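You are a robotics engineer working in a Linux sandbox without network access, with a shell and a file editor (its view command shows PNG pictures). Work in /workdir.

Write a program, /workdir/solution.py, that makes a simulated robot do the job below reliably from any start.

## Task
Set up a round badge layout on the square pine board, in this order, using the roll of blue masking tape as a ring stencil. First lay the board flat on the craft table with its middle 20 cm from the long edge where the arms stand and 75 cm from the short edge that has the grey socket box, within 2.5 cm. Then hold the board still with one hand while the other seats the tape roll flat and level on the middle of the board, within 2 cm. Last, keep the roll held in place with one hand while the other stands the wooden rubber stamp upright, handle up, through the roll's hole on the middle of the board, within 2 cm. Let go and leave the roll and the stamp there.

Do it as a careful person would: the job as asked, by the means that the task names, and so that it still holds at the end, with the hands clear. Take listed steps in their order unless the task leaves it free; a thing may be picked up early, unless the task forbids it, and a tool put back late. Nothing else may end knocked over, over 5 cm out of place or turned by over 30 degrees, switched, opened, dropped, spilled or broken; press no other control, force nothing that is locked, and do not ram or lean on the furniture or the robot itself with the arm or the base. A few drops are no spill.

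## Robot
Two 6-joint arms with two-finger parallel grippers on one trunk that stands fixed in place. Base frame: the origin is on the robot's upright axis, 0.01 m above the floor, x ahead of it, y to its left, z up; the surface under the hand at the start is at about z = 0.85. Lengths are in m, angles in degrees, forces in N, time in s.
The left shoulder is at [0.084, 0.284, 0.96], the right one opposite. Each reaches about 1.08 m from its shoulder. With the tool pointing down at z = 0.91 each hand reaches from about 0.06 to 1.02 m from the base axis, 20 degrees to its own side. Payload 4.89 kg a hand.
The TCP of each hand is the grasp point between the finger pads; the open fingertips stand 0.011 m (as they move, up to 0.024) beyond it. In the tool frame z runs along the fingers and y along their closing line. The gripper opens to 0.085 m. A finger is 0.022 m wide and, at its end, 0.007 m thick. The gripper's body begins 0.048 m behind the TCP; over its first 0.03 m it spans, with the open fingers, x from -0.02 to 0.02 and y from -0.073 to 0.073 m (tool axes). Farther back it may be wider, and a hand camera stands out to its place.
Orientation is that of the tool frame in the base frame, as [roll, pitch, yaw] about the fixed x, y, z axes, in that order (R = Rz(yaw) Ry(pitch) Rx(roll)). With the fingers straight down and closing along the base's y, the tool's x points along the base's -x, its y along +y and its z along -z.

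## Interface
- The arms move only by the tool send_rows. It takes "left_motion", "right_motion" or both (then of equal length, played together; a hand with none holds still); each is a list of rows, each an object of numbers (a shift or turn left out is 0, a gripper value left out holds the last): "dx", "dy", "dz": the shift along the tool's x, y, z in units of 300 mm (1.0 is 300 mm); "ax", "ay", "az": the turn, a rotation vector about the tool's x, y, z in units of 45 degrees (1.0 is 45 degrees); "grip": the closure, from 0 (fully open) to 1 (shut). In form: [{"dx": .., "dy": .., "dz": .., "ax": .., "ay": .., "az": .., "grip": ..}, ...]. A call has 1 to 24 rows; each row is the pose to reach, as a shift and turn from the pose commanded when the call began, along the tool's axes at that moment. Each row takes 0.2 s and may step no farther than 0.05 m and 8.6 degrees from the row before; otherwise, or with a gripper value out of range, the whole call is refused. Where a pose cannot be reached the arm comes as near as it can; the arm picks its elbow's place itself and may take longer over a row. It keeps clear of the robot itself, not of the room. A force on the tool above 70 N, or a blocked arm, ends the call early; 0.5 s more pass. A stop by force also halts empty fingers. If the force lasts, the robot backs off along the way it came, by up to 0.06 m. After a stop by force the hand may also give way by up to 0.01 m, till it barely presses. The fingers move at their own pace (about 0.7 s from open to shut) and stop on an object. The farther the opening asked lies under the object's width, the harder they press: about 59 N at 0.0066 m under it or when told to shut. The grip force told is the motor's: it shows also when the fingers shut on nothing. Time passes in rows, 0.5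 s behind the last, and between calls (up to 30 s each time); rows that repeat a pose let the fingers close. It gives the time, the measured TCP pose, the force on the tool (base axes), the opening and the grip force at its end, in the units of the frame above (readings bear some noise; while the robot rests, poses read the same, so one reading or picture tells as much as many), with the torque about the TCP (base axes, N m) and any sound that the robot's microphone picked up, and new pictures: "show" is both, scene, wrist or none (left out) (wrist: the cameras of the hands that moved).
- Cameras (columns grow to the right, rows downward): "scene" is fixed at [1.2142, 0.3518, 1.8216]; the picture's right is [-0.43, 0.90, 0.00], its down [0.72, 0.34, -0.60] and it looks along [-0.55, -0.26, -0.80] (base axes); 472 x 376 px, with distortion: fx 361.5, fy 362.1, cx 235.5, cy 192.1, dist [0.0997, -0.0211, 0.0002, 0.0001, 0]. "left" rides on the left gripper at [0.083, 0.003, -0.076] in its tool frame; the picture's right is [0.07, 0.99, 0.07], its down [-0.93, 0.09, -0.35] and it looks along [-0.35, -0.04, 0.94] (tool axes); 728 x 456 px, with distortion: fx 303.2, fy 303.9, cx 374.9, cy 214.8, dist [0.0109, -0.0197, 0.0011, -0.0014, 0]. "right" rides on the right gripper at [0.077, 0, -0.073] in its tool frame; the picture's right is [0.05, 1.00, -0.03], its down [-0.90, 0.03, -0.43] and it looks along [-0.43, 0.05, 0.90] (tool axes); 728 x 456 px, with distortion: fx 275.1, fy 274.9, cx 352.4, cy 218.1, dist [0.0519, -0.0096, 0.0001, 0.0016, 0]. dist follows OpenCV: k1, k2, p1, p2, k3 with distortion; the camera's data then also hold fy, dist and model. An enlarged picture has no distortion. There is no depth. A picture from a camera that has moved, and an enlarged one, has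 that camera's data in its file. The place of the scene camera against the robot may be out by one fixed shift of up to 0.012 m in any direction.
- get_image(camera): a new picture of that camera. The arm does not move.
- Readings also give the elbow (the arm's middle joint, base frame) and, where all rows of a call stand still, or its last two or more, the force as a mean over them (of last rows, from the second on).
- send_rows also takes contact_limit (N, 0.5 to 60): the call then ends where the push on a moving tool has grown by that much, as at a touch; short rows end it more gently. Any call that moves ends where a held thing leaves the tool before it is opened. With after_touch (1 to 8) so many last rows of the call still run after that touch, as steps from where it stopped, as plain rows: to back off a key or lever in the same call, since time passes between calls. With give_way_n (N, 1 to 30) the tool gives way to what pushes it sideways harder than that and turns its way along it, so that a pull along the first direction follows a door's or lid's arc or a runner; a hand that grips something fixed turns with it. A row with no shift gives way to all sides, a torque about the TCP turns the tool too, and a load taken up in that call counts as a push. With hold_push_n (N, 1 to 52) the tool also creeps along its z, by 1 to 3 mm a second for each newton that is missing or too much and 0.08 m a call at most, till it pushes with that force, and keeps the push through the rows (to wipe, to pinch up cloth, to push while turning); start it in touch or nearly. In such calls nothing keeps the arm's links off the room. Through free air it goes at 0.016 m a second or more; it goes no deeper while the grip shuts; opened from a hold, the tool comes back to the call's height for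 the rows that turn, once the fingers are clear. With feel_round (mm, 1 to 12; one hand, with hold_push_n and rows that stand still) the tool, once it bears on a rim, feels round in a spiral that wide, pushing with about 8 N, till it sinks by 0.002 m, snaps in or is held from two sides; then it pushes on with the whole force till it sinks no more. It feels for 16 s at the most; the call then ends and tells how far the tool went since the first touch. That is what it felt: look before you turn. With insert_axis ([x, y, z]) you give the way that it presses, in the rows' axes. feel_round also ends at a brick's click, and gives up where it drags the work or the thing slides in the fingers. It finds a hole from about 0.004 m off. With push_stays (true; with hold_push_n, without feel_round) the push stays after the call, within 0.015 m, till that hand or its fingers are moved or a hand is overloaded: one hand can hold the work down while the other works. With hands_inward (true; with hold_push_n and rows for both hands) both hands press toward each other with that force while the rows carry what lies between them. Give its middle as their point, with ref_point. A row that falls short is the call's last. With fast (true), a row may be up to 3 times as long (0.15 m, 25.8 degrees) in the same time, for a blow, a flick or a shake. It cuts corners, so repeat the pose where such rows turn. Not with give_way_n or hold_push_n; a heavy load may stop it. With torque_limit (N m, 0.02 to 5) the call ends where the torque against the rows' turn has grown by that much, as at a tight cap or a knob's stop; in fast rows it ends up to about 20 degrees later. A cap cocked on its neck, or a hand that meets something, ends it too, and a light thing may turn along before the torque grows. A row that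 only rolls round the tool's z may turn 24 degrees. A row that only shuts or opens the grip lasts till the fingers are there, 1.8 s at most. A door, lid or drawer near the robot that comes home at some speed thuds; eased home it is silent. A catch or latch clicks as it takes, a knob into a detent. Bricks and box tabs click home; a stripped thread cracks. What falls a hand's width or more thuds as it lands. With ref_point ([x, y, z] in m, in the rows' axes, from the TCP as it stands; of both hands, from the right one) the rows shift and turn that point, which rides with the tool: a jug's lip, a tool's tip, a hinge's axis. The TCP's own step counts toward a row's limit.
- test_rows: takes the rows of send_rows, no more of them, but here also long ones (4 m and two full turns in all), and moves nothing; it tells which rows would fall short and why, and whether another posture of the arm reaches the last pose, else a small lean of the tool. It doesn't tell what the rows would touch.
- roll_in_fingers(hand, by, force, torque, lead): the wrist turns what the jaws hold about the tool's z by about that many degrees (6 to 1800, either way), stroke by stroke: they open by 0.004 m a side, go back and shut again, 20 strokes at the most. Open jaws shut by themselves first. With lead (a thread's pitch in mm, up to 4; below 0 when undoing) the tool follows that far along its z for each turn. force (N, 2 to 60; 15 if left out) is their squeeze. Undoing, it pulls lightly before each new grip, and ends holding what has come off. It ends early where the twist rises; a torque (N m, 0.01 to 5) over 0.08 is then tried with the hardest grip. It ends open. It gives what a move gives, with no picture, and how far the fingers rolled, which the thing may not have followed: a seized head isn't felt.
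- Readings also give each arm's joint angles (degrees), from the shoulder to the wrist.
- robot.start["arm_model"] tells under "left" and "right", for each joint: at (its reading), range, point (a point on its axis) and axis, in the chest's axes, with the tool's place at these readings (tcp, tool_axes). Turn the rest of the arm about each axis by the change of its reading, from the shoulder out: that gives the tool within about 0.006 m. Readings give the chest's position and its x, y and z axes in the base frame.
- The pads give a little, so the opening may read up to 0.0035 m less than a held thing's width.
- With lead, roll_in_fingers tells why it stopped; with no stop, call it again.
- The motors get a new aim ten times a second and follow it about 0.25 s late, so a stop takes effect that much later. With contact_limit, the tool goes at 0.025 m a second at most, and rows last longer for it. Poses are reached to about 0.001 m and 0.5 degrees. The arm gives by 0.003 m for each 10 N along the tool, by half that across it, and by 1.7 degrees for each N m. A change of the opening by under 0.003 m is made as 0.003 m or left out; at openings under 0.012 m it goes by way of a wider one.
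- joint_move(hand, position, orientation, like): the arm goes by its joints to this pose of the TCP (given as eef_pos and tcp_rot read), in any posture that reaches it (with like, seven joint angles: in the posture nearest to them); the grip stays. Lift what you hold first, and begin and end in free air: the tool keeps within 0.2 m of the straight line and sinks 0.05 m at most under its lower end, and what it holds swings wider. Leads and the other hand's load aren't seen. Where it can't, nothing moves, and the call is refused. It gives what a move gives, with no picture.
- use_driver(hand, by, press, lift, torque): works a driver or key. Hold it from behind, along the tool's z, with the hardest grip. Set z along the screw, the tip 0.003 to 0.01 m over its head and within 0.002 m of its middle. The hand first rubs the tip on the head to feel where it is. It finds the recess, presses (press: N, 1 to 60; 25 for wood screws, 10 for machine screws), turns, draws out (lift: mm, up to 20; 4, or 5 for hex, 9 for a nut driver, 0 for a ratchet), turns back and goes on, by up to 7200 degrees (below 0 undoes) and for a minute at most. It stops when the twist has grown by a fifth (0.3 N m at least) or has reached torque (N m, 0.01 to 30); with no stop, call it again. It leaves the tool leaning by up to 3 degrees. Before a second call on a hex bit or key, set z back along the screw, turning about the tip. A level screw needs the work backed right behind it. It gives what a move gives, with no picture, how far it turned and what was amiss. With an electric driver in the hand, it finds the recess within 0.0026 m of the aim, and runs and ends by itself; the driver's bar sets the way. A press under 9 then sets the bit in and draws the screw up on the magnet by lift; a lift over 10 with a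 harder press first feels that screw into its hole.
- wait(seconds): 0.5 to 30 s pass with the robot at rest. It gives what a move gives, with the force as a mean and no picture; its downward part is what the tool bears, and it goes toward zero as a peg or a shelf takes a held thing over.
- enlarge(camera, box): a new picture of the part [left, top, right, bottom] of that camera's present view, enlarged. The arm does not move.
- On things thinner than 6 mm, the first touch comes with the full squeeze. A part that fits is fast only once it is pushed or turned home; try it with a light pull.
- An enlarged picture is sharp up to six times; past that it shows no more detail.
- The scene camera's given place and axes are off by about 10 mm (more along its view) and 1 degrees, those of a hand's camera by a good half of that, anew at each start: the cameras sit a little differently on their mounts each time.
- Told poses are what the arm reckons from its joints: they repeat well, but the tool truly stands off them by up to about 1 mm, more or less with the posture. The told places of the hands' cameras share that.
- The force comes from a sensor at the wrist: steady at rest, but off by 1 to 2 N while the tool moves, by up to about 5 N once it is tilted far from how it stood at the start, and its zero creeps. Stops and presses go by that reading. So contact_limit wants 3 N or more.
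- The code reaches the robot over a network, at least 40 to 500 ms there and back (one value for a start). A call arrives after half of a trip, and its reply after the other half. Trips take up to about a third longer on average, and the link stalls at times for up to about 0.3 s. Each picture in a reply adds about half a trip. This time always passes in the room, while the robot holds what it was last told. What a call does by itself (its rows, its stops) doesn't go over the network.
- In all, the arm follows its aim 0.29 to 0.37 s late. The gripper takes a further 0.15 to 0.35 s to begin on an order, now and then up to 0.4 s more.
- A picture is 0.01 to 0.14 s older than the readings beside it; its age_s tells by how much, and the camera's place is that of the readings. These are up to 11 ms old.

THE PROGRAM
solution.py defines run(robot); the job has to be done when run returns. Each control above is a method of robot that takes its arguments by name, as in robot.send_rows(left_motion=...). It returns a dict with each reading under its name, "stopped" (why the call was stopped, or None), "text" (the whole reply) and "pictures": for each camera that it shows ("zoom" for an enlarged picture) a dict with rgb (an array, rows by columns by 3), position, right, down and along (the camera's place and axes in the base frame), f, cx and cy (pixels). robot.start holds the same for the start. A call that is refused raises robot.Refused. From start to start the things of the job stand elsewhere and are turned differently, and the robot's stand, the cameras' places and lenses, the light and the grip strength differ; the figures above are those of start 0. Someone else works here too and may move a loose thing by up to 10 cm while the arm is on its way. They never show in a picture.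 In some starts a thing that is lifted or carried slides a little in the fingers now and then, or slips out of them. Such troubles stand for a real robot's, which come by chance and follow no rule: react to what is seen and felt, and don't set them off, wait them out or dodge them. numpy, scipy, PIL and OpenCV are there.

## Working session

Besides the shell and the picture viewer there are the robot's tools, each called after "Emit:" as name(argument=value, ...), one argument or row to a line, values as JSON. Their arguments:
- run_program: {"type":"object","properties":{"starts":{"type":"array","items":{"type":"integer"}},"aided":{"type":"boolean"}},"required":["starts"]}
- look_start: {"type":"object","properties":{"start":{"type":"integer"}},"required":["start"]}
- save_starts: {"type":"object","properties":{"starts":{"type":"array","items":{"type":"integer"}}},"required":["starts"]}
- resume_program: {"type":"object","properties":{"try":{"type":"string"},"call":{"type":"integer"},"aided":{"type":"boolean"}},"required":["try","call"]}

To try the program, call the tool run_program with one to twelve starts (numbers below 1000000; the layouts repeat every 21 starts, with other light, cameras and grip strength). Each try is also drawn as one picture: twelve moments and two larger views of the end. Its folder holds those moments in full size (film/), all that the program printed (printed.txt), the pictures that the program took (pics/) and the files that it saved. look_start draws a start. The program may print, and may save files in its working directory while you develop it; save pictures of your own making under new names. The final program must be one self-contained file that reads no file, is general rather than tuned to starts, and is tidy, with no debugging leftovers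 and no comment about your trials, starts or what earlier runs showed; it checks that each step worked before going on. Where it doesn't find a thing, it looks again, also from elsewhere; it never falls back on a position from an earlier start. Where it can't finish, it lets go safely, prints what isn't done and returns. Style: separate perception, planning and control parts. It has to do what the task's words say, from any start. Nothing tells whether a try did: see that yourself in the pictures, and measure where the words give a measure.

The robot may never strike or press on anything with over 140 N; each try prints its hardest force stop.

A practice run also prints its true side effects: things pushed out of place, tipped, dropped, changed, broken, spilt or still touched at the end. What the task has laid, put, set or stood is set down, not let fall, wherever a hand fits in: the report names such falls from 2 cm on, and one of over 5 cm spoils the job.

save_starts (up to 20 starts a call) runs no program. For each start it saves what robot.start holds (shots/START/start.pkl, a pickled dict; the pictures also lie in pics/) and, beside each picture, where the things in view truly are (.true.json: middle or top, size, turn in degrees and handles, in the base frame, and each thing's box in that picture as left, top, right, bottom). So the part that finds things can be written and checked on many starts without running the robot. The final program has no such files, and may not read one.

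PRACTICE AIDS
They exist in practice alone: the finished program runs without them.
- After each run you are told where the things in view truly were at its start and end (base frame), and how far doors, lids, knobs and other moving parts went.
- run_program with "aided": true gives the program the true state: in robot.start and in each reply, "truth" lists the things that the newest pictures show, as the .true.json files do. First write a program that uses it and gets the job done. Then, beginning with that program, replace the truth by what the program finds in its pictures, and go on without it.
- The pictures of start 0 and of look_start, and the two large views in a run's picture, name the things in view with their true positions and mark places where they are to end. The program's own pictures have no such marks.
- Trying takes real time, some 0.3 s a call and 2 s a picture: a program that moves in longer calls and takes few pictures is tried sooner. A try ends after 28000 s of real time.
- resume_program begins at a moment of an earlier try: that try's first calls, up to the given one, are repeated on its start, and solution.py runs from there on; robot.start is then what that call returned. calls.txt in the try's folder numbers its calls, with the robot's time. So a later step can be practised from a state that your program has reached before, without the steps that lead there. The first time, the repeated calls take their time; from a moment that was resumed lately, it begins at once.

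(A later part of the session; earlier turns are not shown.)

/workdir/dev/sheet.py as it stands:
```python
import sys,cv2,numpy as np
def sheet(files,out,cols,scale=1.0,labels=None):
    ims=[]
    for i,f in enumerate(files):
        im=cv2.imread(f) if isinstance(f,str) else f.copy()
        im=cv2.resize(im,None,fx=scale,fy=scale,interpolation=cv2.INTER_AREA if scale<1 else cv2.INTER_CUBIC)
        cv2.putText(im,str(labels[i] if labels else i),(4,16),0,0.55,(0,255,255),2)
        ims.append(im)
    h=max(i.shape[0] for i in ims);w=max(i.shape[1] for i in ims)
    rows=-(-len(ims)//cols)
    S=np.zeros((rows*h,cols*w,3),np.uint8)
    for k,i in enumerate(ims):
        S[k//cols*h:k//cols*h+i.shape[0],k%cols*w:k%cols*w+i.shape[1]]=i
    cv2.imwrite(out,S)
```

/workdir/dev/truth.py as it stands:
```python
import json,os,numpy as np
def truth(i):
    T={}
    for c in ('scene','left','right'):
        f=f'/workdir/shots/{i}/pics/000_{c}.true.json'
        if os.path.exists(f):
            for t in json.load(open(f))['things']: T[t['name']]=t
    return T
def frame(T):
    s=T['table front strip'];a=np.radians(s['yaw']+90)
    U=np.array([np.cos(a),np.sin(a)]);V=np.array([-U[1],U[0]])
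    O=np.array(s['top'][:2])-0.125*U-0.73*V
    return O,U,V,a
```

```bash
cd /workdir && cat src/c3_things.py; cat dev/lib.py dev/surveyposes.py; cat solution.py
```

```text
LEAST_SUPPORT = 0.6


def circle(radius, z, count=48):
    """Points of a level circle and its tangents, anticlockwise from above."""
    angles = np.arange(count) * 360 / count
    return at_height(radius * heading(angles), z), at_height(heading(angles + 90), 0)


def segment(start, end, count):
    points = np.linspace(start, end, count + 2)[1:-1]
    return points, np.broadcast_to(unit(np.subtract(end, start)), points.shape)


def joined(curves):
    return tuple(np.vstack(part) for part in zip(*curves))


@dataclass
class Thing:
    """A thing's pose. Each kind tells how it differs from its ground and how it is outlined."""
    foot: np.ndarray
    axes: np.ndarray
    scale: float = 1.0
    support: float = 0.0

    # A step in the tones counts as an edge where its weighted length is over 1.
    edge_weights = np.float32([16, 25, 30])
    least_in_sight = 0.78

    @staticmethod
    def coloured(tones):
        return (tones[..., 1] > -0.08) & (tones[..., 0] > -0.9) & (np.abs(tones[..., 2]) < 0.35)

    @classmethod
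    def standing(cls, xy, z, yaw, scale=1.0):
        return cls(at_height(xy, z), Rotation.from_euler("z", yaw, degrees=True).as_matrix(), scale)

    @property
    def xy(self):
        return self.foot[:2]

    @property
    def yaw(self):
        return bearing(self.axes[:2, 0])

    def world(self, local):
        return self.foot + self.scale * np.asarray(local) @ self.axes.T

    def contour(self, view):
        """Points of the outline in this view and their outward normals, across the sight."""
        points, tangents = self.outline((view.place - self.foot) @ self.axes / self.scale)
        points = self.world(points)
        return points, unit(np.cross(points - view.place, tangents @ self.axes.T))


class Board(Thing):
    name = "board"
    yaws, radius = np.arange(0, 90, 2.5), BOARD_HALF * 2 ** 0.5
    corners = radius * heading(np.arange(45, 450, 90))

    @staticmethod
    def slices(xy):
        return [(BOARD_HEIGHT, np.abs(xy).max(-1) < BOARD_HALF)]

    def outline(self, eye):
        corners = at_height(self.corners, BOARD_HEIGHT)
        return joined(segment(start, end, 20) for start, end in zip(corners, corners[1:]))

    @staticmethod
    def own_distance(local):
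        return box_distance(local, (BOARD_HALF, BOARD_HALF), BOARD_HEIGHT)


class Roll(Thing):
    name = "tape roll"
    edge_weights = np.float32([0, 6, 0])
    least_in_sight = 0.45
    yaws, radius = [0], ROLL_OUTER

    @staticmethod
    def coloured(tones):
        return tones[..., 1] < -0.4

    @staticmethod
    def slices(xy):
        return [(ROLL_HEIGHT, (length(xy) > ROLL_CORE) & (length(xy) < ROLL_OUTER))]

    def outline(self, eye):
        outer, tangents = circle(ROLL_OUTER, ROLL_HEIGHT)
        outer[outer[:, :2] @ eye[:2] > ROLL_OUTER ** 2, 2] = 0
        return joined([(outer, tangents), (circle(ROLL_CORE, ROLL_HEIGHT)[0], -tangents)])

    @staticmethod
    def own_distance(local):
        off_wall = length(local[..., :2]) - (ROLL_OUTER + ROLL_HOLE) / 2
        section = np.stack([off_wall, np.zeros_like(off_wall), local[..., 2]], -1)
        return box_distance(section, ((ROLL_OUTER - ROLL_HOLE) / 2, 1), ROLL_HEIGHT)


class Stamp(Thing):
    name = "stamp"
    yaws, radius = np.arange(0, 180, 7.5), np.hypot(*BLOCK_HALF)
    knob = np.array([0, 0, KNOB_HEIGHT])

    @staticmethod
    def slices(xy):
        return [(0.7 * BLOCK_HEIGHT, (np.abs(xy) < np.add(BLOCK_HALF, 0.001)).all(-1)),
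                (KNOB_HEIGHT, length(xy) < KNOB_RADIUS)]

    def outline(self, eye):
        half = np.array([*BLOCK_HALF, BLOCK_HEIGHT / 2 - 0.002])
        middle = np.array([0, 0, BLOCK_HEIGHT / 2 + 0.001])
        faces = np.vstack([np.eye(3), -np.eye(3)])
        shown = faces @ (eye - middle) > np.tile(half, 2)
        edges = []
        for front, back in product(faces[shown], faces[~shown]):
            along = np.cross(front, back) * half
            if along.any():
                edge = middle + (front + back) * half
                edges.append(segment(edge - along, edge + along, int(length(along) / 0.002)))
        block, block_tangents = joined(edges)
        sight = unit(self.knob - eye)
        side = unit(np.cross(sight, [1, 0.1, 0]))
        frame = np.array([side, np.cross(side, sight), sight])
        knob, knob_tangents = (part @ frame for part in circle(KNOB_RADIUS, 0, 36))
        points = np.vstack([block, knob + self.knob])
        tangents = np.vstack([block_tangents, knob_tangents])
        # Keep the points beside which the eye looks past the stamp.
        beside = points + 0.003 * unit(np.cross(points - eye, tangents))
        ray = beside[:, None] + np.arange(-0.08, 0.08, 0.004)[:, None] * unit(beside - eye)[:, None]
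        free = self.own_distance(ray).min(1) > 0
        return points[free], tangents[free]

    @classmethod
    def own_distance(cls, local):
        girth = np.interp(local[..., 2], [0, 0.001, 0.038, KNOB_HEIGHT, KNOB_HEIGHT + 0.001],
                          [-1, 0.009, 0.007, KNOB_RADIUS, -1])
        return np.minimum.reduce([box_distance(local, BLOCK_HALF, BLOCK_HEIGHT),
                                  length(local[..., :2]) - girth,
                                  length(local - cls.knob) - KNOB_RADIUS])


def box_distance(local, half, height):
    """The signed distance from a box that stands on the origin."""
    beyond = np.abs(local - [0, 0, height / 2]) - [*half, height / 2]
    return length(np.maximum(beyond, 0)) + np.minimum(beyond.max(-1), 0)


def distance_to(thing, points):
    return thing.scale * thing.own_distance((points - thing.foot) @ thing.axes / thing.scale)


def edge_directions(image):
    """Per pixel the direction of its edge as a doubled angle, with the edge's squared step."""
    down, across = (np.atleast_3d(slope) for slope in np.gradient(image, axis=(0, 1)))
    return np.stack([down * down - across * across, 2 * down * across]).sum(-1)


def plane_evidence(kind, views, grid, z):
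    """On a level plane: the views' mean edge directions, and how often it has the kind's colour."""
    edges = np.zeros((2,) + grid.shape[:2], np.float32)
    colour, count = np.zeros((2,) + grid.shape[:2], np.float32)
    for view in views:
        tones, seen = view.sample(at_height(grid, z))
        seen &= length(grid - view.place[:2]) < 1.2 * (view.place[2] - z)
        seen = cv2.erode(seen.astype(np.uint8), np.ones((3, 3)))
        found = edge_directions(cv2.GaussianBlur(tones, (0, 0), 0.8) * kind.edge_weights)
        edges += seen * found / (np.hypot(*found) + 0.12)
        colour += seen * kind.coloured(tones)
        count += seen
    return edges / np.maximum(count, max(1, len(views) / 6)), (colour + 0.01) / (count + 0.01)


def likely_places(kind, views, low, high, z, cell=0.002):
    """The few poses in a region at which the pictures show most of the thing's outline."""
    grid = plane_grid(low, high, cell)
    reach = cell * np.ceil(kind.radius / cell + 3)
    patch = plane_grid((-reach, -reach), (reach + cell / 2,) * 2, cell)
    evidence = [plane_evidence(kind, views, grid, z + height) for height, _ in kind.slices(patch)]
    scores = np.ones((len(kind.yaws),) + grid.shape[:2], np.float32)

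    def matched(image, kernel):
        return cv2.filter2D(image, -1, kernel, borderType=cv2.BORDER_CONSTANT)

    for score, yaw in zip(scores, kind.yaws):
        for (edges, colour), (_, shape) in zip(evidence, kind.slices(turned(patch, -yaw))):
            shape = cv2.GaussianBlur(shape.astype(np.float32), (0, 0), 1)
            border = edge_directions(shape)
            outlined = sum(map(matched, edges, border)) / np.hypot(*border).sum()
            score *= np.maximum(outlined, 0) * (matched(colour, shape) / shape.sum()) ** 2
    best = scores.max(0)
    peaks = np.argwhere((best == ndimage.maximum_filter(best, 11)) & (best > 0.5 * best.max()))
    peaks = sorted(map(tuple, peaks), key=lambda peak: -best[peak])[:4]
    return [kind.standing(grid[peak], z, kind.yaws[scores.argmax(0)[peak]]) for peak in peaks]


def measure_edges(thing, view, reach):
    """For the outline's points in sight: the offset of the best edge nearby and its step."""
    points, normals = thing.contour(view)
    pixel = length(thing.foot - view.place) / view.focal[0]
    blur = max(reach / 6, 0.7 * pixel)
    offsets = np.arange(-reach - 2 * blur, reach + 2.25 * blur, blur / 2)
    along = unit(np.cross(normals, points - view.place))
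    strip = (points[:, None, None] + offsets[:, None, None] * normals[:, None, None]
             + np.arange(-3, 4)[:, None] * blur * along[:, None, None])
    tones, seen = view.sample(strip)
    seen = seen.all((1, 2))
    tones = tones[seen] * thing.edge_weights * 2.5 * np.hypot(1, 1.3 * pixel / blur)
    slope = 2 * ndimage.gaussian_filter1d(tones.mean(2), 2, axis=1, order=1, mode="nearest")
    drift = ndimage.gaussian_filter1d(tones[:, :, -1] - tones[:, :, 0], 2, axis=1) / 6
    step = length(slope) - 1.5 * length(drift)
    peak = (step * np.exp(-0.5 * (offsets / reach) ** 2))[:, 4:-4].argmax(1) + 4
    before, top, after = (step[np.arange(len(peak)), peak + shift] for shift in (-1, 0, 1))
    fine = np.clip((after - before) / np.maximum(4 * top - 2 * before - 2 * after, 1e-9), -1, 1)
    return points[seen], normals[seen], offsets[peak] + fine * blur / 2, top


def share_in_sight(thing, view):
    points, normals = thing.contour(view)
    return view.project(points + 0.004 * normals)[1].mean()


def fit_outline(thing, view):
    """Shift, turn and scale the thing on its ground till its outline lies on the edges."""
    for reach in (0.006, 0.005, 0.004, 0.004):
        points, normals, offsets, steps = measure_edges(thing, view, reach)
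        if len(points) < 15:
            return replace(thing, support=0.0)
        arms = points - thing.foot
        slopes = np.c_[normals[:, :2], np.cross(arms, normals)[:, 2], (arms * normals).sum(1)]
        trust = np.clip(steps - 0.3, 0, 1)
        stiffness = np.diag([0.01, 0.01, 1e-5, 0.005])
        pull = stiffness @ [0, 0, 0, 1 - thing.scale]
        change = np.zeros(4)
        for spread in np.geomspace(reach, 0.0008, 6):
            weighted = slopes.T * trust / (1 + ((offsets - slopes @ change) / spread) ** 2)
            change = np.linalg.solve(weighted @ slopes + stiffness, weighted @ offsets + pull)
        on_edge = (np.abs(offsets - slopes @ change) < 0.002) & (steps > 0.6)
        thing = replace(thing, foot=thing.foot + [*change[:2], 0], scale=thing.scale * (1 + change[3]),
                        axes=Rotation.from_rotvec([0, 0, change[2]]).as_matrix() @ thing.axes,
                        support=on_edge.mean())
    return thing if abs(thing.scale - 1) < 0.12 else replace(thing, support=0.0)


def find_thing(kind, views, low, high, z):
    """The thing of this kind that stands at height z in the region, or None."""
    for guess in likely_places(kind, views, low, high, z):
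        clear = [view for view in views if share_in_sight(guess, view) > kind.least_in_sight]
        clear.sort(key=lambda view: length(view.place[:2] - guess.xy))
        fits = sorted((fit_outline(guess, view) for view in clear[:3]), key=lambda fit: fit.support)
        if fits and fits[len(fits) // 2].support > LEAST_SUPPORT:
            return fits[-1]
    return None


import glob,pickle,sys,time
sys.path.insert(0,'/workdir/dev')
for f in sorted(glob.glob('/workdir/src/*.py')): exec(compile(open(f).read(),f,'exec'))
from truth import truth,frame
from sheet import sheet
np.set_printoptions(suppress=True,precision=4,linewidth=200)
def tr(i):
    T={}
    for k in range(i%21+84,-1,-21):
        if k<100: T.update(truth(k))
    return T
def load_survey(i):
    R=pickle.load(open(sorted(glob.glob(f'/workdir/runs/*_start{i}/survey.pkl'))[-1],'rb'))
    return {h:[View(r['pictures'][h],h,pose_from_reading(r,h),r[h+'_width']) for r in R if h in r['pictures']] for h in HANDS}
def cal_survey(i):
    V=load_survey(i);M,P=pickle.load(open(f'/workdir/dev/cal{i}.pkl','rb'))
    for h in HANDS:
        for v in V[h]: v.correct(M[h])
    return V,P
def overlay(q,v,half=None,size=260):
    c=v.project(q.world([0,0,.03 if isinstance(q,Stamp) else .01]))[0]
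    half=half or (q.radius+.025)*v.focal[0]/length(q.foot-v.place)*1.2
    k=size/2/half;M=np.array([[k,0,size/2-k*c[0]],[0,k,size/2-k*c[1]]],float)
    im=v.rgb[...,::-1].copy();im[v.hidden>0,0]=120
    im=cv2.warpAffine(im,M,(size,size),flags=cv2.INTER_CUBIC)
    p,n,o,s=measure_edges(q,v,.003)
    for a,oo,ss in zip(v.project(p)[0]@M[:,:2]+M[:,2],o,s):
        cv2.circle(im,tuple(a.round().astype(int)),1,(0,0,255) if ss<.6 else (0,255,0) if abs(oo)<.002 else (255,0,255),-1)
    return im
def start_view(i,h):
    d=pickle.load(open(f'/workdir/shots/{i}/start.pkl','rb'));T=tr(i)
    v=View(d['pictures'][h],h,pose_from_reading(d,h),.085);O,U,W,a=frame(T);tb=Table(O,np.degrees(a),T['table front strip']['top'][2])
    balance(v,at_height(tb.place(plane_grid((.02,.02),(.3,1.4),.01)),tb.z));return v,tb,T
SURVEY = np.array([
    # left hand                          right hand
    [[0.62, 0.55, 1.20, 0, 0, 0], [0.62, -0.10, 1.20, 0, 0, 0]],
    [[0.64, 0.33, 1.20, 0, 10, 0], [0.64, -0.33, 1.20, 0, 10, 0]],
    [[0.62, 0.10, 1.20, 10, -8, 0], [0.62, -0.58, 1.20, 10, -8, 0]],
    [[0.75, 0.05, 1.19, 70, 15, -10], [0.75, -0.65, 1.19, 60, 10, -10]],
    [[0.88, 0.10, 1.19, 125, 30, -10], [0.90, -0.60, 1.19, 120, 25, -10]],
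    [[0.93, 0.33, 1.19, 135, 30, -10], [0.93, -0.35, 1.19, 140, 30, -10]],
    [[0.85, 0.58, 1.19, 90, 10, -18], [0.86, -0.15, 1.19, 110, 15, -22]],
    [[0.76, 0.45, 1.19, 20, 0, 0], [0.76, -0.30, 1.19, 20, 0, 0]],
])
"""Round badge layout: board on its mark, tape roll on the board, stamp in the roll.

The file has four parts: geometry, perception, planning and control.
Lengths are in m and angles in degrees. A hand's pose is [x, y, z, yaw, pitch, roll]
in the base frame. With all three angles zero the fingers point down and the camera is on
the robot's side; a positive pitch leans the hand so that the camera comes on top.
"""
from dataclasses import dataclass, replace
from itertools import combinations, product

import cv2
import numpy as np
from scipy import ndimage
from scipy.optimize import least_squares
from scipy.sparse import csr_matrix
from scipy.sparse.csgraph import dijkstra
from scipy.spatial.transform import Rotation

HANDS = ("left", "right")
OTHER = {"left": "right", "right": "left"}

# The task's measures.
FROM_LONG_EDGE, FROM_SHORT_EDGE = 0.20, 0.75
BOARD_TOLERANCE, CENTRE_TOLERANCE = 0.025, 0.02

# Nominal sizes of the things; their scale is measured in the pictures.
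BOARD_HALF, BOARD_HEIGHT = 0.095, 0.012
ROLL_OUTER, ROLL_CORE, ROLL_HOLE, ROLL_HEIGHT = 0.056, 0.041, 0.038, 0.025
BLOCK_HALF, BLOCK_HEIGHT = (0.031, 0.016), 0.020
KNOB_RADIUS, KNOB_HEIGHT = 0.015, 0.063

FULL_OPENING = 0.085


class Trouble(Exception):
    """A step cannot go on as planned."""


# ======================================================================================
# Geometry
# ======================================================================================

def heading(angle):
    """Unit vectors in the plane."""
    angle = np.radians(angle)
    return np.stack([np.cos(angle), np.sin(angle)], -1)


def bearing(vector):
    vector = np.asarray(vector)
    return np.degrees(np.arctan2(vector[..., 1], vector[..., 0]))


def turned(vector, angle):
    """Plane vectors turned about the upright axis."""
    vector = np.asarray(vector, float)
    return vector[..., :1] * heading(angle) + vector[..., 1:] * heading(np.add(angle, 90))


def wrapped(angle, period=360):
    return (angle + period / 2) % period - period / 2


def length(vector):
    return np.linalg.norm(vector, axis=-1)


def unit(vector):
    return vector / np.maximum(length(vector), 1e-12)[..., None]


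def at_height(xy, z):
    xy = np.asarray(xy, float)
    return np.concatenate([xy, np.broadcast_to(z, xy.shape[:-1])[..., None]], -1)


def make_pose(xy, z, yaw=0.0, pitch=0.0, roll=0.0):
    return np.array([xy[0], xy[1], z, yaw, pitch, roll], float)


def raised(pose, by):
    return pose + [0, 0, by, 0, 0, 0]


FINGERS_DOWN = np.diag([-1.0, 1.0, -1.0])


def tool_axes(pose):
    """The tool's axes, as columns, for one pose or a list of poses."""
    angles = np.asarray(pose)[..., 3:]
    return Rotation.from_euler("ZYX", angles, degrees=True).as_matrix() @ FINGERS_DOWN


def pose_from_reading(reading, hand):
    axes = Rotation.from_euler("xyz", reading[f"{hand}_tcp_rot"], degrees=True).as_matrix()
    angles = Rotation.from_matrix(axes @ FINGERS_DOWN).as_euler("ZYX", degrees=True)
    return np.r_[reading[f"{hand}_eef_pos"], angles]


def fingertip_reach(opening):
    """How far the fingertips stand beyond the TCP; they swing on an arc as they close."""
    return np.sqrt(0.057 ** 2 - (opening / 2 - 0.006) ** 2) - 0.0329


def finger_balls(opening):
    """Balls [x, y, z, radius] in the tool frame that cover the fingers and the palm."""
    tip, y = fingertip_reach(opening), opening / 2
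    one = [[x, y + 0.005, tip - back, 0.0075]
           for x in (-0.005, 0.005) for back in (0.007, 0.018, 0.03)]
    one += [[0, y + 0.016, tip - 0.048, 0.018], [0, y / 2 + 0.032, -0.06, 0.02],
            [0, y / 2 + 0.008, -0.055, 0.02], [0, 0.05, -0.088, 0.02]]
    return np.vstack([one, np.multiply(one, [1, -1, 1, 1]), [0, 0, -0.07, 0.024]])


def between(poses, step, turn=7.0):
    """Poses along straight lines through the given ones, without the first."""
    path = []
    for start, end in zip(poses[:-1], poses[1:]):
        change = end - start
        count = int(np.ceil(max(length(change[:3]) / step, np.abs(change[3:]).sum() / turn, 1)))
        path.append(start + np.arange(1, count + 1)[:, None] / count * change)
    return np.vstack(path)


# ======================================================================================
# Planning
# ======================================================================================

# Balls in the tool frame round the gripper's barrel, its cable box and the camera.
BARREL_BALLS = np.array(
    [[0, 0, -z, 0.043] for z in (0.115, 0.15, 0.185, 0.22, 0.26)]
    + [[-0.04, 0, -0.095, 0.025], [-0.04, 0, -0.12, 0.025],
       [0.085, 0, -0.088, 0.029], [0.055, 0, -0.11, 0.016]])


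class ArmModel:
    """Reach and shape of one arm, in the elbow-up posture in which it works."""

    def __init__(self, start, hand):
        model = start["arm_model"][hand]
        point, axis = np.array(model["point"]), np.array(model["axis"])
        self.base = point[0] + start["chest position"]
        self.upper = length(np.cross(point[3] - point[1], axis[1]))
        self.fore = length(np.cross(point[4] - point[3], axis[1]))
        self.aside = (point[5] - point[0]) @ axis[1]
        self.wrist = abs((point[6] - point[5]) @ axis[5])
        self.tool = abs((model["tcp"] - point[5]) @ axis[6])

    def _chain(self, poses):
        axes = tool_axes(poses)
        top = poses[:, :3] - self.tool * axes[:, :, 2]
        out = top[:, :2] - self.base[:2]
        swing = bearing(out) - np.degrees(np.arcsin(np.clip(self.aside / length(out), -1, 1)))
        across = at_height(heading(swing + 90), 0)
        link = unit(np.cross(axes[:, :, 2], across))
        wrist = top - self.wrist * link - self.aside * across
        return axes, top, swing, across, link, wrist

    def slack(self, poses):
        """How far each pose lies inside the arm's reach; 10 degrees of roll count as 1 cm."""
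        poses = np.atleast_2d(poses)
        axes, _, swing, _, link, wrist = self._chain(poses)
        roll = np.degrees(np.arctan2((link * axes[:, :, 1]).sum(1), -(link * axes[:, :, 0]).sum(1)))
        roll = swing - poses[:, 3] + wrapped(roll - swing + poses[:, 3])
        stretch = length(wrist - self.base)
        return np.minimum.reduce([self.upper + self.fore - 0.006 - stretch, stretch - 0.25,
                                  (170 - np.abs(roll)) / 1000])

    def balls(self, poses, opening):
        """Centres (pose, ball, 3) and radii of balls round the hand, wrist and forearm."""
        poses = np.atleast_2d(poses)
        axes, top, _, across, link, wrist = self._chain(poses)
        hand = np.vstack([finger_balls(opening), BARREL_BALLS])
        centres = poses[:, None, :3] + hand[:, :3] @ axes.transpose(0, 2, 1)
        stretch = np.minimum(length(wrist - self.base), self.upper + self.fore)[:, None]
        outward = unit(wrist - self.base)
        along = (stretch ** 2 + self.upper ** 2 - self.fore ** 2) / (2 * stretch)
        rise = np.sqrt(np.maximum(self.upper ** 2 - along ** 2, 0))
        elbow = self.base + along * outward + rise * np.cross(outward, across)
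        arm = [top - part * self.wrist * link for part in (0.4, 0.8, 1.2)]
        arm += [wrist + part * self.aside * across for part in (0.7, 0.4, 0.1, -0.15)]
        arm += [wrist + part * (elbow - wrist) for part in (0.12, 0.24, 0.36, 0.5)]
        return (np.concatenate([centres, np.stack(arm, 1)], 1),
                np.r_[hand[:, 3], np.full(len(arm), 0.046)])


SURVEY = np.array([
    # left hand                          right hand
    [[0.62, 0.55, 1.20, 0, 0, 0], [0.62, -0.10, 1.20, 0, 0, 0]],
    [[0.64, 0.33, 1.20, 0, 10, 0], [0.64, -0.33, 1.20, 0, 10, 0]],
    [[0.62, 0.10, 1.20, 10, -8, 0], [0.62, -0.58, 1.20, 10, -8, 0]],
    [[0.75, 0.05, 1.19, 70, 15, -10], [0.75, -0.65, 1.19, 60, 10, -10]],
    [[0.88, 0.10, 1.19, 125, 30, -10], [0.90, -0.60, 1.19, 120, 25, -10]],
    [[0.93, 0.33, 1.19, 135, 30, -10], [0.93, -0.35, 1.19, 140, 30, -10]],
    [[0.85, 0.58, 1.19, 90, 10, -18], [0.86, -0.15, 1.19, 110, 15, -22]],
    [[0.76, 0.45, 1.19, 20, 0, 0], [0.76, -0.30, 1.19, 20, 0, 0]],
])
def run(robot):
    import pickle
    r=robot.start
    cmd={h:pose_from_reading(r,h) for h in HANDS}
    out=[r]
    def go(tg,show):
        n=max(len(between(np.array([cmd[h],tg[k]]),.04)) for k,h in enumerate(HANDS))
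        a={}
        for k,h in enumerate(HANDS):
            P=cmd[h]+np.r_[np.arange(1,n+1)/n,1][:,None]*(tg[k]-cmd[h]);R0=tool_axes(cmd[h])
            D=np.c_[(P[:,:3]-cmd[h][:3])@R0/.3,Rotation.from_matrix(R0.T@tool_axes(P)).as_rotvec(degrees=True)/45]
            a[h+'_motion']=[dict(zip(('dx','dy','dz','ax','ay','az'),map(float,d))) for d in D];cmd[h]=tg[k]
        r=robot.send_rows(**a,show=show)
        for h in HANDS:
            e=pose_from_reading(r,h)-cmd[h]
            if length(e[:3])>.001 or length(e[3:])>.3: cmd[h]=pose_from_reading(r,h)
        return r
    go([make_pose(cmd[h],1.2) for h in HANDS],'none')
    for tg in SURVEY: out.append(go(tg,'wrist'))
    pickle.dump(out,open('survey.pkl','wb'))
```

```bash
cd /workdir && cat dev/truth.py dev/sheet.py dev/t_hull.py dev/t_find.py dev/t_cal.py dev/base.py; ls runs; ls runs/008_start0; cat shots/0/pics/*scene*.true.json | head -60
```

```text
import json,os,numpy as np
def truth(i):
    T={}
    for c in ('scene','left','right'):
        f=f'/workdir/shots/{i}/pics/000_{c}.true.json'
        if os.path.exists(f):
            for t in json.load(open(f))['things']: T[t['name']]=t
    return T
def frame(T):
    s=T['table front strip'];a=np.radians(s['yaw']+90)
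    U=np.array([np.cos(a),np.sin(a)]);V=np.array([-U[1],U[0]])
    O=np.array(s['top'][:2])-0.125*U-0.73*V
    return O,U,V,a
import sys,cv2,numpy as np
def sheet(files,out,cols,scale=1.0,labels=None):
    ims=[]
    for i,f in enumerate(files):
        im=cv2.imread(f) if isinstance(f,str) else f.copy()
        im=cv2.resize(im,None,fx=scale,fy=scale,interpolation=cv2.INTER_AREA if scale<1 else cv2.INTER_CUBIC)
        cv2.putText(im,str(labels[i] if labels else i),(4,16),0,0.55,(0,255,255),2)
        ims.append(im)
    h=max(i.shape[0] for i in ims);w=max(i.shape[1] for i in ims)
    rows=-(-len(ims)//cols)
    S=np.zeros((rows*h,cols*w,3),np.uint8)
    for k,i in enumerate(ims):
        S[k//cols*h:k//cols*h+i.shape[0],k%cols*w:k%cols*w+i.shape[1]]=i
    cv2.imwrite(out,S)
from lib import *
ims=[];L=[]
for i in map(int,sys.argv[1:]):
    V,P=cal_survey(i);T=tr(i);z=T['table front strip']['top'][2];O,U,W,a=frame(T)
    views=V['left']+V['right'];t=time.time()
    tb=find_table(views,P[P[:,1]<-.05]);t1=time.time()
    S=carve_clutter(views,tb);t2=time.time()
    print(i,round((tb.z-z)*1000,1),((tb.corner-O)*1000).round(),round(tb.yaw-np.degrees(a),1),(tb.local(np.array(T['table front strip']['top'][:2]))*1000).round(1),shows_socket_box(views,tb),round(t1-t,1),round(t2-t1,1))
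    H=(S*(MAP_HEIGHTS+.005)).max(-1)
    im=cv2.applyColorMap((H/.26*255).astype('u1'),cv2.COLORMAP_TURBO);im[H==0]=255
    im=cv2.resize(im,None,fx=1.6,fy=1.6,interpolation=0)
    for n,q in T.items():
        if 'foot_top_z' in q and q['foot_top_z'][1]-z>.05:
            c=((np.array(q['centre'][:2])-WORKSPACE[0])/MAP_CELL).round().astype(int)
            if c[0]<H.shape[0]: cv2.putText(im,f"{(q['foot_top_z'][1]-z)*100:.0f}/{H[c[0]-1:c[0]+2,c[1]-1:c[1]+2].max()*100:.0f}",(int(c[1]*1.6)+12,int(c[0]*1.6)+(10 if 'cap' in n or 'lid' in n else 0)),0,.35,(0,0,0))
    ims.append(im);L.append(i)
sheet(ims,'../view/a.png',3,1,L)
from lib import *
N={Board:'square pine plaque',Roll:'masking tape',Stamp:'rubber stamp'}
def err(q,t):
    if q is None: return 'None'
    e=(q.xy-t['centre'][:2])*1000
    return f"{e[0]:.1f},{e[1]:.1f} {0 if isinstance(q,Roll) else wrapped(q.yaw-t['yaw'],90 if isinstance(q,Board) else 180):.1f}d s{q.scale:.3f} q{q.support:.2f}"
if __name__=='__main__':
  for i in map(int,sys.argv[1:]):
    V,P=cal_survey(i);T=tr(i);z=T['table front strip']['top'][2]
    views=V['left']+V['right']
    tb=find_table(views,P[P[:,1]<-.05]);s=f'{i}:'
    for k,n in N.items():
        t=time.time();q=find_thing(k,views,*WORKSPACE,tb.z);t=time.time()-t
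        c=np.array(T[n]['centre'][:2])
        single=[find_thing(k,[v],c-.25,c+.25,tb.z) for v in views if length(v.place[:2]-c)<.3]
        good=[x for x in single if x and length(x.xy-c)<.005]
        s+=f" | {err(q,T[n])} n{len(likely_places(k,views,*WORKSPACE,tb.z))} [{len(good)}/{len(single)} minq {min([x.support for x in good]+[1]):.2f} bad {[err(x,T[n]) for x in single if x and length(x.xy-c)>=.005]}]"
    print(s)
from lib import *
ims=[]
for i in map(int,sys.argv[1:]):
    V=load_survey(i);T=tr(i);z=T['table front strip']['top'][2] if T else .86
    M={};PP=[]
    for h in HANDS:
        t=time.time();m,P=calibrate_mount(V[h]);t=time.time()-t
        M[h]=m;PP.append(P)
        m1,_=calibrate_mount(V[h][::2]);m2,_=calibrate_mount(V[h][1::2])
        dz=(P[:,2]-z)*1000;hist=np.histogram(dz,np.arange(-5,16,2))[0]
        print(i,h[0],len(P),(m*1000).round(1),((m1-m2)*1000).round(1),hist,round(t,1))
    pickle.dump((M,np.vstack(PP)),open(f'cal{i}.pkl','wb'))
import numpy as np, pickle, time
from scipy.spatial.transform import Rotation as Rot
DOWN=np.diag([-1.,1,-1])
def rz(a): return Rot.from_euler('z',a,degrees=True).as_matrix()
def ry(a): return Rot.from_euler('y',a,degrees=True).as_matrix()
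def rx(a): return Rot.from_euler('x',a,degrees=True).as_matrix()
class B:
    def __init__(s,robot):
        s.r=robot;s.s=robot.start;s.T={};s.upd(robot.start);s.shots=[]
        s.cmd={h:s.pose(h) for h in('left','right')}
    def upd(s,r):
        if 'left_eef_pos' in r: s.s=r
        for t in r.get('truth',[]) or []: s.T[t['name']]=t
    def pose(s,h): return np.array(s.s[h+'_eef_pos']),Rot.from_euler('xyz',s.s[h+'_tcp_rot'],degrees=True).as_matrix()
    def go(s,step=0.04,grip=None,hold=0,pr=False,**kw):
        tg={h:kw.pop(h) for h in('left','right') if h in kw}
        n=1
        st={h:s.cmd[h] for h in tg}
        for h,(p,R) in tg.items():
            n=max(n,np.linalg.norm(p-st[h][0])/step,np.degrees(Rot.from_matrix(st[h][1].T@R).magnitude())/7)
        n=int(np.ceil(n))
        ts=[(k+1)/n for k in range(n)]+[1]*hold
        for c in range(0,len(ts),24):
            a={};last={}
            for h,(p,R) in tg.items():
                p0,R0=s.cmd[h];rows=[]
                for t in ts[c:c+24]:
                    pp=st[h][0]+t*(np.array(p)-st[h][0]);RR=st[h][1]@Rot.from_rotvec(t*Rot.from_matrix(st[h][1].T@R).as_rotvec()).as_matrix()
                    d=R0.T@(pp-p0)/.3;w=Rot.from_matrix(R0.T@RR).as_rotvec(degrees=True)/45
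                    row=dict(zip(('dx','dy','dz','ax','ay','az'),map(float,[*d,*w])))
                    if grip is not None: row['grip']=grip
                    rows.append(row)
                a[h+'_motion']=rows;last[h]=(pp,RR)
            r=s.r.send_rows(**a,**kw);s.upd(r)
            if pr:
                for h in tg:
                    p,R=s.pose(h)
                    print(r['time_s'],h,p,'err',((p-last[h][0])*1000).round(1),Rot.from_matrix(R@last[h][1].T).as_rotvec(degrees=True).round(2),'F',r[h+'_ft_force'],'w',r[h+'_width'],'T',r[h+'_ft_torque'],r['stopped'])
            if r['stopped'] or 'hold_push_n' in kw:
                for h in tg: s.cmd[h]=s.pose(h)
                if r['stopped']: return r
            else:
                for h in tg:
                    p,R=s.pose(h)
                    ok=np.linalg.norm(p-last[h][0])<.006 and Rot.from_matrix(R@last[h][1].T).magnitude()<.02
                    s.cmd[h]=last[h] if ok else (p,R)
        return r
    def shot(s,h,tag=''):
        r=s.r.get_image(camera=h);s.upd(r)
        p=dict(r['pictures'][h]);p['hand']=h;p['tag']=tag
        if h!='scene': p['tool']=s.pose(h)
        p['truth']=dict(s.T)
        s.shots.append(p);return p
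    def save(s): pickle.dump(s.shots,open('shots.pkl','wb'))
002_start1
004_start1
005_start0
005_start10
005_start4
005_start9
006_start1
007_start22
008_start0
008_start1
008_start10
008_start11
008_start2
008_start3
008_start4
008_start5
008_start6
008_start7
008_start8
008_start9
012_start14
012_start28
012_start37
012_start39
012_start42
012_start43
012_start53
012_start55
012_start71
012_start88
calls.txt
film
film.png
pics
printed.txt
solution.py
survey.pkl
{"time_s": 0.0, "things": [{"name": "square pine plaque", "centre": [0.699, 0.506, 0.856], "size": [0.19, 0.19, 0.012], "yaw": -178.0, "tilt": 0, "foot_top_z": [0.85, 0.862], "box": [314, 251, 402, 344]}, {"name": "table front strip", "top": [0.682, 0.07, 0.85], "size": [1.16, 0.244], "yaw": -85.0}, {"name": "masking tape", "centre": [0.627, -0.156, 0.863], "size": [0.112, 0.112, 0.025], "yaw": 164.0, "tilt": 0, "foot_top_z": [0.85, 0.875], "box": [144, 173, 180, 205]}, {"name": "rubber stamp", "centre": [0.79, -0.175, 0.889], "size": [0.062, 0.032, 0.078], "yaw": -97.0, "tilt": 0, "foot_top_z": [0.85, 0.928], "handles": [[0.79, -0.175, 0.911]], "box": [117, 211, 139, 235]}, {"name": "wide flat glue brush", "centre": [0.886, 0.19, 0.856], "size": [0.19, 0.037, 0.012], "yaw": 62.0, "tilt": 4, "foot_top_z": [0.849, 0.864], "box": [201, 277, 249, 340]}, {"name": "short speckled paper offcut", "centre": [0.906, 0.597, 0.85], "corners": [[0.956, 0.574, 0.85], [0.856, 0.623, 0.85], [0.855, 0.618, 0.85], [0.951, 0.564, 0.85]], "top_z": 0.85, "own_corners": [[0.956, 0.574, 0.85], [0.873, 0.62, 0.85], [0.855, 0.618, 0.85], [0.951, 0.564, 0.85]], "lies_open": 1.0, "box": [381, 375, 394, 389]}]}
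```

View /workdir/start0/pics/000_scene.png

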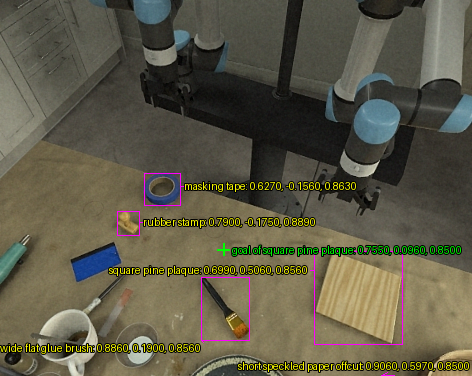

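Emit:
run_program(
  starts=[12,15,17,19,20],
  aided=true,
)

```text
start 12: the program ran to its end; ended at 28 s after 9 calls; force stops 0; side effects: none; picture: runs/013_start12/film.png
truly, at the start (base frame, m): 
truly, at the end (base frame, m): 
truly, parts that move: heat tool switch slides from 0 (shut) to 9 (open) mm: 0 at the start, 0 to 0 on the way, 0 at the end

start 15: the program ran to its end; ended at 31 s after 9 calls; force stops 0; side effects: none; picture: runs/013_start15/film.png
truly, at the start (base frame, m): square pine plaque middle [0.639, 0.294, 0.858], turned 89.0 degrees; table front strip top [0.68, -0.011, 0.852], turned -89.0 degrees; masking tape middle [0.657, -0.409, 0.865], turned -41.0 degrees; rubber stamp middle [0.657, -0.536, 0.891], turned -91.0 degrees; ink bottle cap middle [0.653, -0.204, 0.976], turned -39.0 degrees; black ink bottle middle [0.653, -0.204, 0.916], turned -39.0 degrees; dark blue felt squeegee middle [0.871, -0.269, 0.855], turned -128.0 degrees; lid middle [0.89, 0.428, 0.96], turned 112.0 degrees; wood stain tin middle [0.681, 0.534, 0.911], turned 162.0 degrees; wide flat glue brush middle [0.865, 0.119, 0.858], turned -2.0 degrees; round paint brush middle [0.964, -0.205, 0.86], turned -15.0 degrees; tea tin middle [0.89, 0.428, 0.909], turned 112.0 degrees; heat tool switch middle [1.032, -0.487, 0.909], slid to 0.0 (shut 0.0, open 0.009); craft heat tool middle [1.009, -0.488, 0.878], turned -179.0 degrees; heat tool plug middle [0.902, -0.682, 0.924], turned -179.0 degrees
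truly, at the end (base frame, m): square pine plaque middle [0.639, 0.294, 0.858], turned 89.0 degrees; table front strip top [0.68, -0.011, 0.852], turned -89.0 degrees; masking tape middle [0.657, -0.409, 0.865], turned -41.0 degrees; rubber stamp middle [0.657, -0.536, 0.891], turned -91.0 degrees; ink bottle cap middle [0.653, -0.204, 0.976], turned -39.0 degrees; lid middle [0.89, 0.428, 0.96], turned 112.0 degrees; wood stain tin middle [0.681, 0.534, 0.911], turned 162.0 degrees; black ink bottle middle [0.653, -0.204, 0.916], turned -39.0 degrees; tea tin middle [0.89, 0.428, 0.909], turned 112.0 degrees; dark blue felt squeegee middle [0.871, -0.269, 0.855], turned -128.0 degrees; short speckled paper offcut middle [0.941, 0.499, 0.852], its own corners [[0.99, 0.473, 0.852], [0.91, 0.525, 0.852], [0.892, 0.523, 0.852], [0.984, 0.463, 0.852]], 100% lying open; round paint brush middle [0.964, -0.205, 0.86], turned -15.0 degrees; sanding sponge middle [1.035, 0.449, 0.865]; heat tool switch middle [1.032, -0.487, 0.909], slid to 0.0 (shut 0.0, open 0.009); steel teaspoon middle [1.085, -0.217, 0.924], turned -103.0 degrees; thin paper offcut middle [1.056, 0.492, 0.853], its own corners [[1.072, 0.456, 0.852], [1.112, 0.477, 0.853], [1.033, 0.513, 0.852], [0.972, 0.489, 0.853]], 100% lying open
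truly, parts that move: heat tool switch slides from 0 (shut) to 9 (open) mm: 0 at the start, 0 to 0 on the way, 0 at the end

start 17: the program ran to its end; ended at 31 s after 9 calls; force stops 0; side effects: none; picture: runs/013_start17/film.png
truly, at the start (base frame, m): square pine plaque middle [0.81, 0.286, 0.872], turned -121.0 degrees; table front strip top [0.737, -0.054, 0.866], turned -93.0 degrees; masking tape middle [0.676, -0.467, 0.878], turned -86.0 degrees; rubber stamp middle [0.804, -0.52, 0.905], turned -78.0 degrees; ink bottle cap middle [0.815, -0.367, 0.99], turned -80.0 degrees; black ink bottle middle [0.815, -0.367, 0.93], turned -80.0 degrees; wide flat glue brush middle [0.929, 0.028, 0.872], turned 74.0 degrees
truly, at the end (base frame, m): square pine plaque middle [0.81, 0.286, 0.872], turned -121.0 degrees; table front strip top [0.737, -0.054, 0.866], turned -93.0 degrees; masking tape middle [0.676, -0.467, 0.878], turned -86.0 degrees; rubber stamp middle [0.804, -0.52, 0.905], turned -78.0 degrees; ink bottle cap middle [0.815, -0.367, 0.99], turned -80.0 degrees; black ink bottle middle [0.815, -0.367, 0.93], turned -80.0 degrees; dark blue felt squeegee middle [0.991, -0.357, 0.869], turned -73.0 degrees; round paint brush middle [1.007, -0.266, 0.873], turned -19.0 degrees; short speckled paper offcut middle [1.03, 0.438, 0.866], its own corners [[1.077, 0.409, 0.866], [1.001, 0.466, 0.866], [0.983, 0.466, 0.866], [1.071, 0.399, 0.866]], 100% lying open; steel teaspoon middle [1.119, -0.282, 0.937], turned -95.0 degrees
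truly, parts that move: heat tool switch slides from 0 (shut) to 9 (open) mm: 0 at the start, 0 to 0 on the way, 0 at the end

start 19: the program ran to its end; ended at 31 s after 9 calls; force stops 0; side effects: none; picture: runs/013_start19/film.png
truly, at the start (base frame, m): square pine plaque middle [0.76, 0.29, 0.861], turned -40.0 degrees; table front strip top [0.754, 0.016, 0.855], turned -94.0 degrees; masking tape middle [0.709, -0.372, 0.867], turned -72.0 degrees; rubber stamp middle [0.714, -0.515, 0.894], turned -82.0 degrees; ink bottle cap middle [0.771, -0.173, 0.979], turned 120.0 degrees; black ink bottle middle [0.771, -0.173, 0.919], turned 120.0 degrees; wide flat glue brush middle [0.978, 0.133, 0.861], turned 81.0 degrees
truly, at the end (base frame, m): 
truly, parts that move: heat tool switch slides from 0 (shut) to 9 (open) mm: 0 at the start, 0 to 0 on the way, 0 at the end

start 20: the program ran to its end; ended at 26 s after 9 calls; force stops 0; side effects: none; picture: runs/013_start20/film.png
truly, at the start (base frame, m): square pine plaque middle [0.726, 0.434, 0.872], turned 178.0 degrees; table front strip top [0.667, 0.04, 0.866], turned -91.0 degrees; masking tape middle [0.594, -0.315, 0.878], turned -39.0 degrees; rubber stamp middle [0.751, -0.408, 0.905], turned -97.0 degrees; ink bottle cap middle [0.783, -0.163, 0.99], turned -19.0 degrees; black ink bottle middle [0.783, -0.163, 0.93], turned -19.0 degrees; dark blue felt squeegee middle [0.923, -0.265, 0.868], turned -137.0 degrees; round paint brush middle [0.945, -0.163, 0.873], turned -17.0 degrees
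truly, at the end (base frame, m): square pine plaque middle [0.726, 0.434, 0.872], turned 178.0 degrees; table front strip top [0.667, 0.04, 0.866], turned -91.0 degrees; masking tape middle [0.594, -0.315, 0.878], turned -39.0 degrees; rubber stamp middle [0.751, -0.408, 0.905], turned -97.0 degrees; ink bottle cap middle [0.783, -0.163, 0.99], turned -19.0 degrees; black ink bottle middle [0.783, -0.163, 0.93], turned -19.0 degrees; glue stick middle [0.932, 0.448, 0.914], turned -115.0 degrees; dark blue felt squeegee middle [0.923, -0.265, 0.868], turned -137.0 degrees; short speckled paper offcut middle [0.942, 0.542, 0.866], its own corners [[0.99, 0.514, 0.866], [0.912, 0.568, 0.866], [0.895, 0.568, 0.866], [0.984, 0.505, 0.866]], 100% lying open; heat tool switch middle [1.004, -0.447, 0.922], slid to 0.0 (shut 0.0, open 0.009); round paint brush middle [0.945, -0.163, 0.873], turned -17.0 degrees; craft heat tool middle [0.981, -0.446, 0.891], turned 179.0 degrees; steel teaspoon middle [1.07, -0.225, 0.937], turned -67.0 degrees; sanding sponge middle [1.035, 0.489, 0.878]; white tea mug middle [1.075, -0.198, 0.925], turned -53.0 degrees; heat tool plug middle [0.868, -0.637, 0.938], turned 179.0 degrees
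truly, parts that move: heat tool switch slides from 0 (shut) to 9 (open) mm: 0 at the start, 0 to 0 on the way, 0 at the end
```

```bash
cd /workdir/dev && python t_cal.py 12 15 17 19 20 >/dev/null; python t_hull.py 0 4 7 8 9 11 14 15 17 19 20 12
```

```text
0 -0.5 [-8. -1.] -0.4 [128.4 731.1] True 0.7 0.9
4 1.0 [-10.  -1.] -0.4 [130.  731.1] True 0.8 1.0
7 0.5 [ 1. -3.] 0.5 [130.2 731.7] True 0.7 0.8
8 0.5 [-3. -2.] 0.1 [129.2 731.5] True 0.7 0.9
9 -0.0 [-11.  -2.] -0.4 [130.9 732.2] True 0.7 0.9
11 -0.5 [-7. -2.] -0.3 [128.6 732.3] True 0.7 0.9
14 -1.0 [-11.  -3.] -0.3 [132.2 732.3] True 0.8 1.0
15 -1.5 [-7. -2.] -0.4 [126.8 732.9] True 0.8 1.0
17 -0.0 [-7.  2.] -0.1 [130.8 728.9] True 0.6 0.7
19 1.5 [-5. -2.] 0.2 [132.3 731.9] True 0.7 0.9
20 0.5 [-6. -0.] -0.2 [128. 731.] True 0.8 0.9
12 -0.0 [-3. -3.] 0.1 [129.2 732.4] True 0.8 0.9
```

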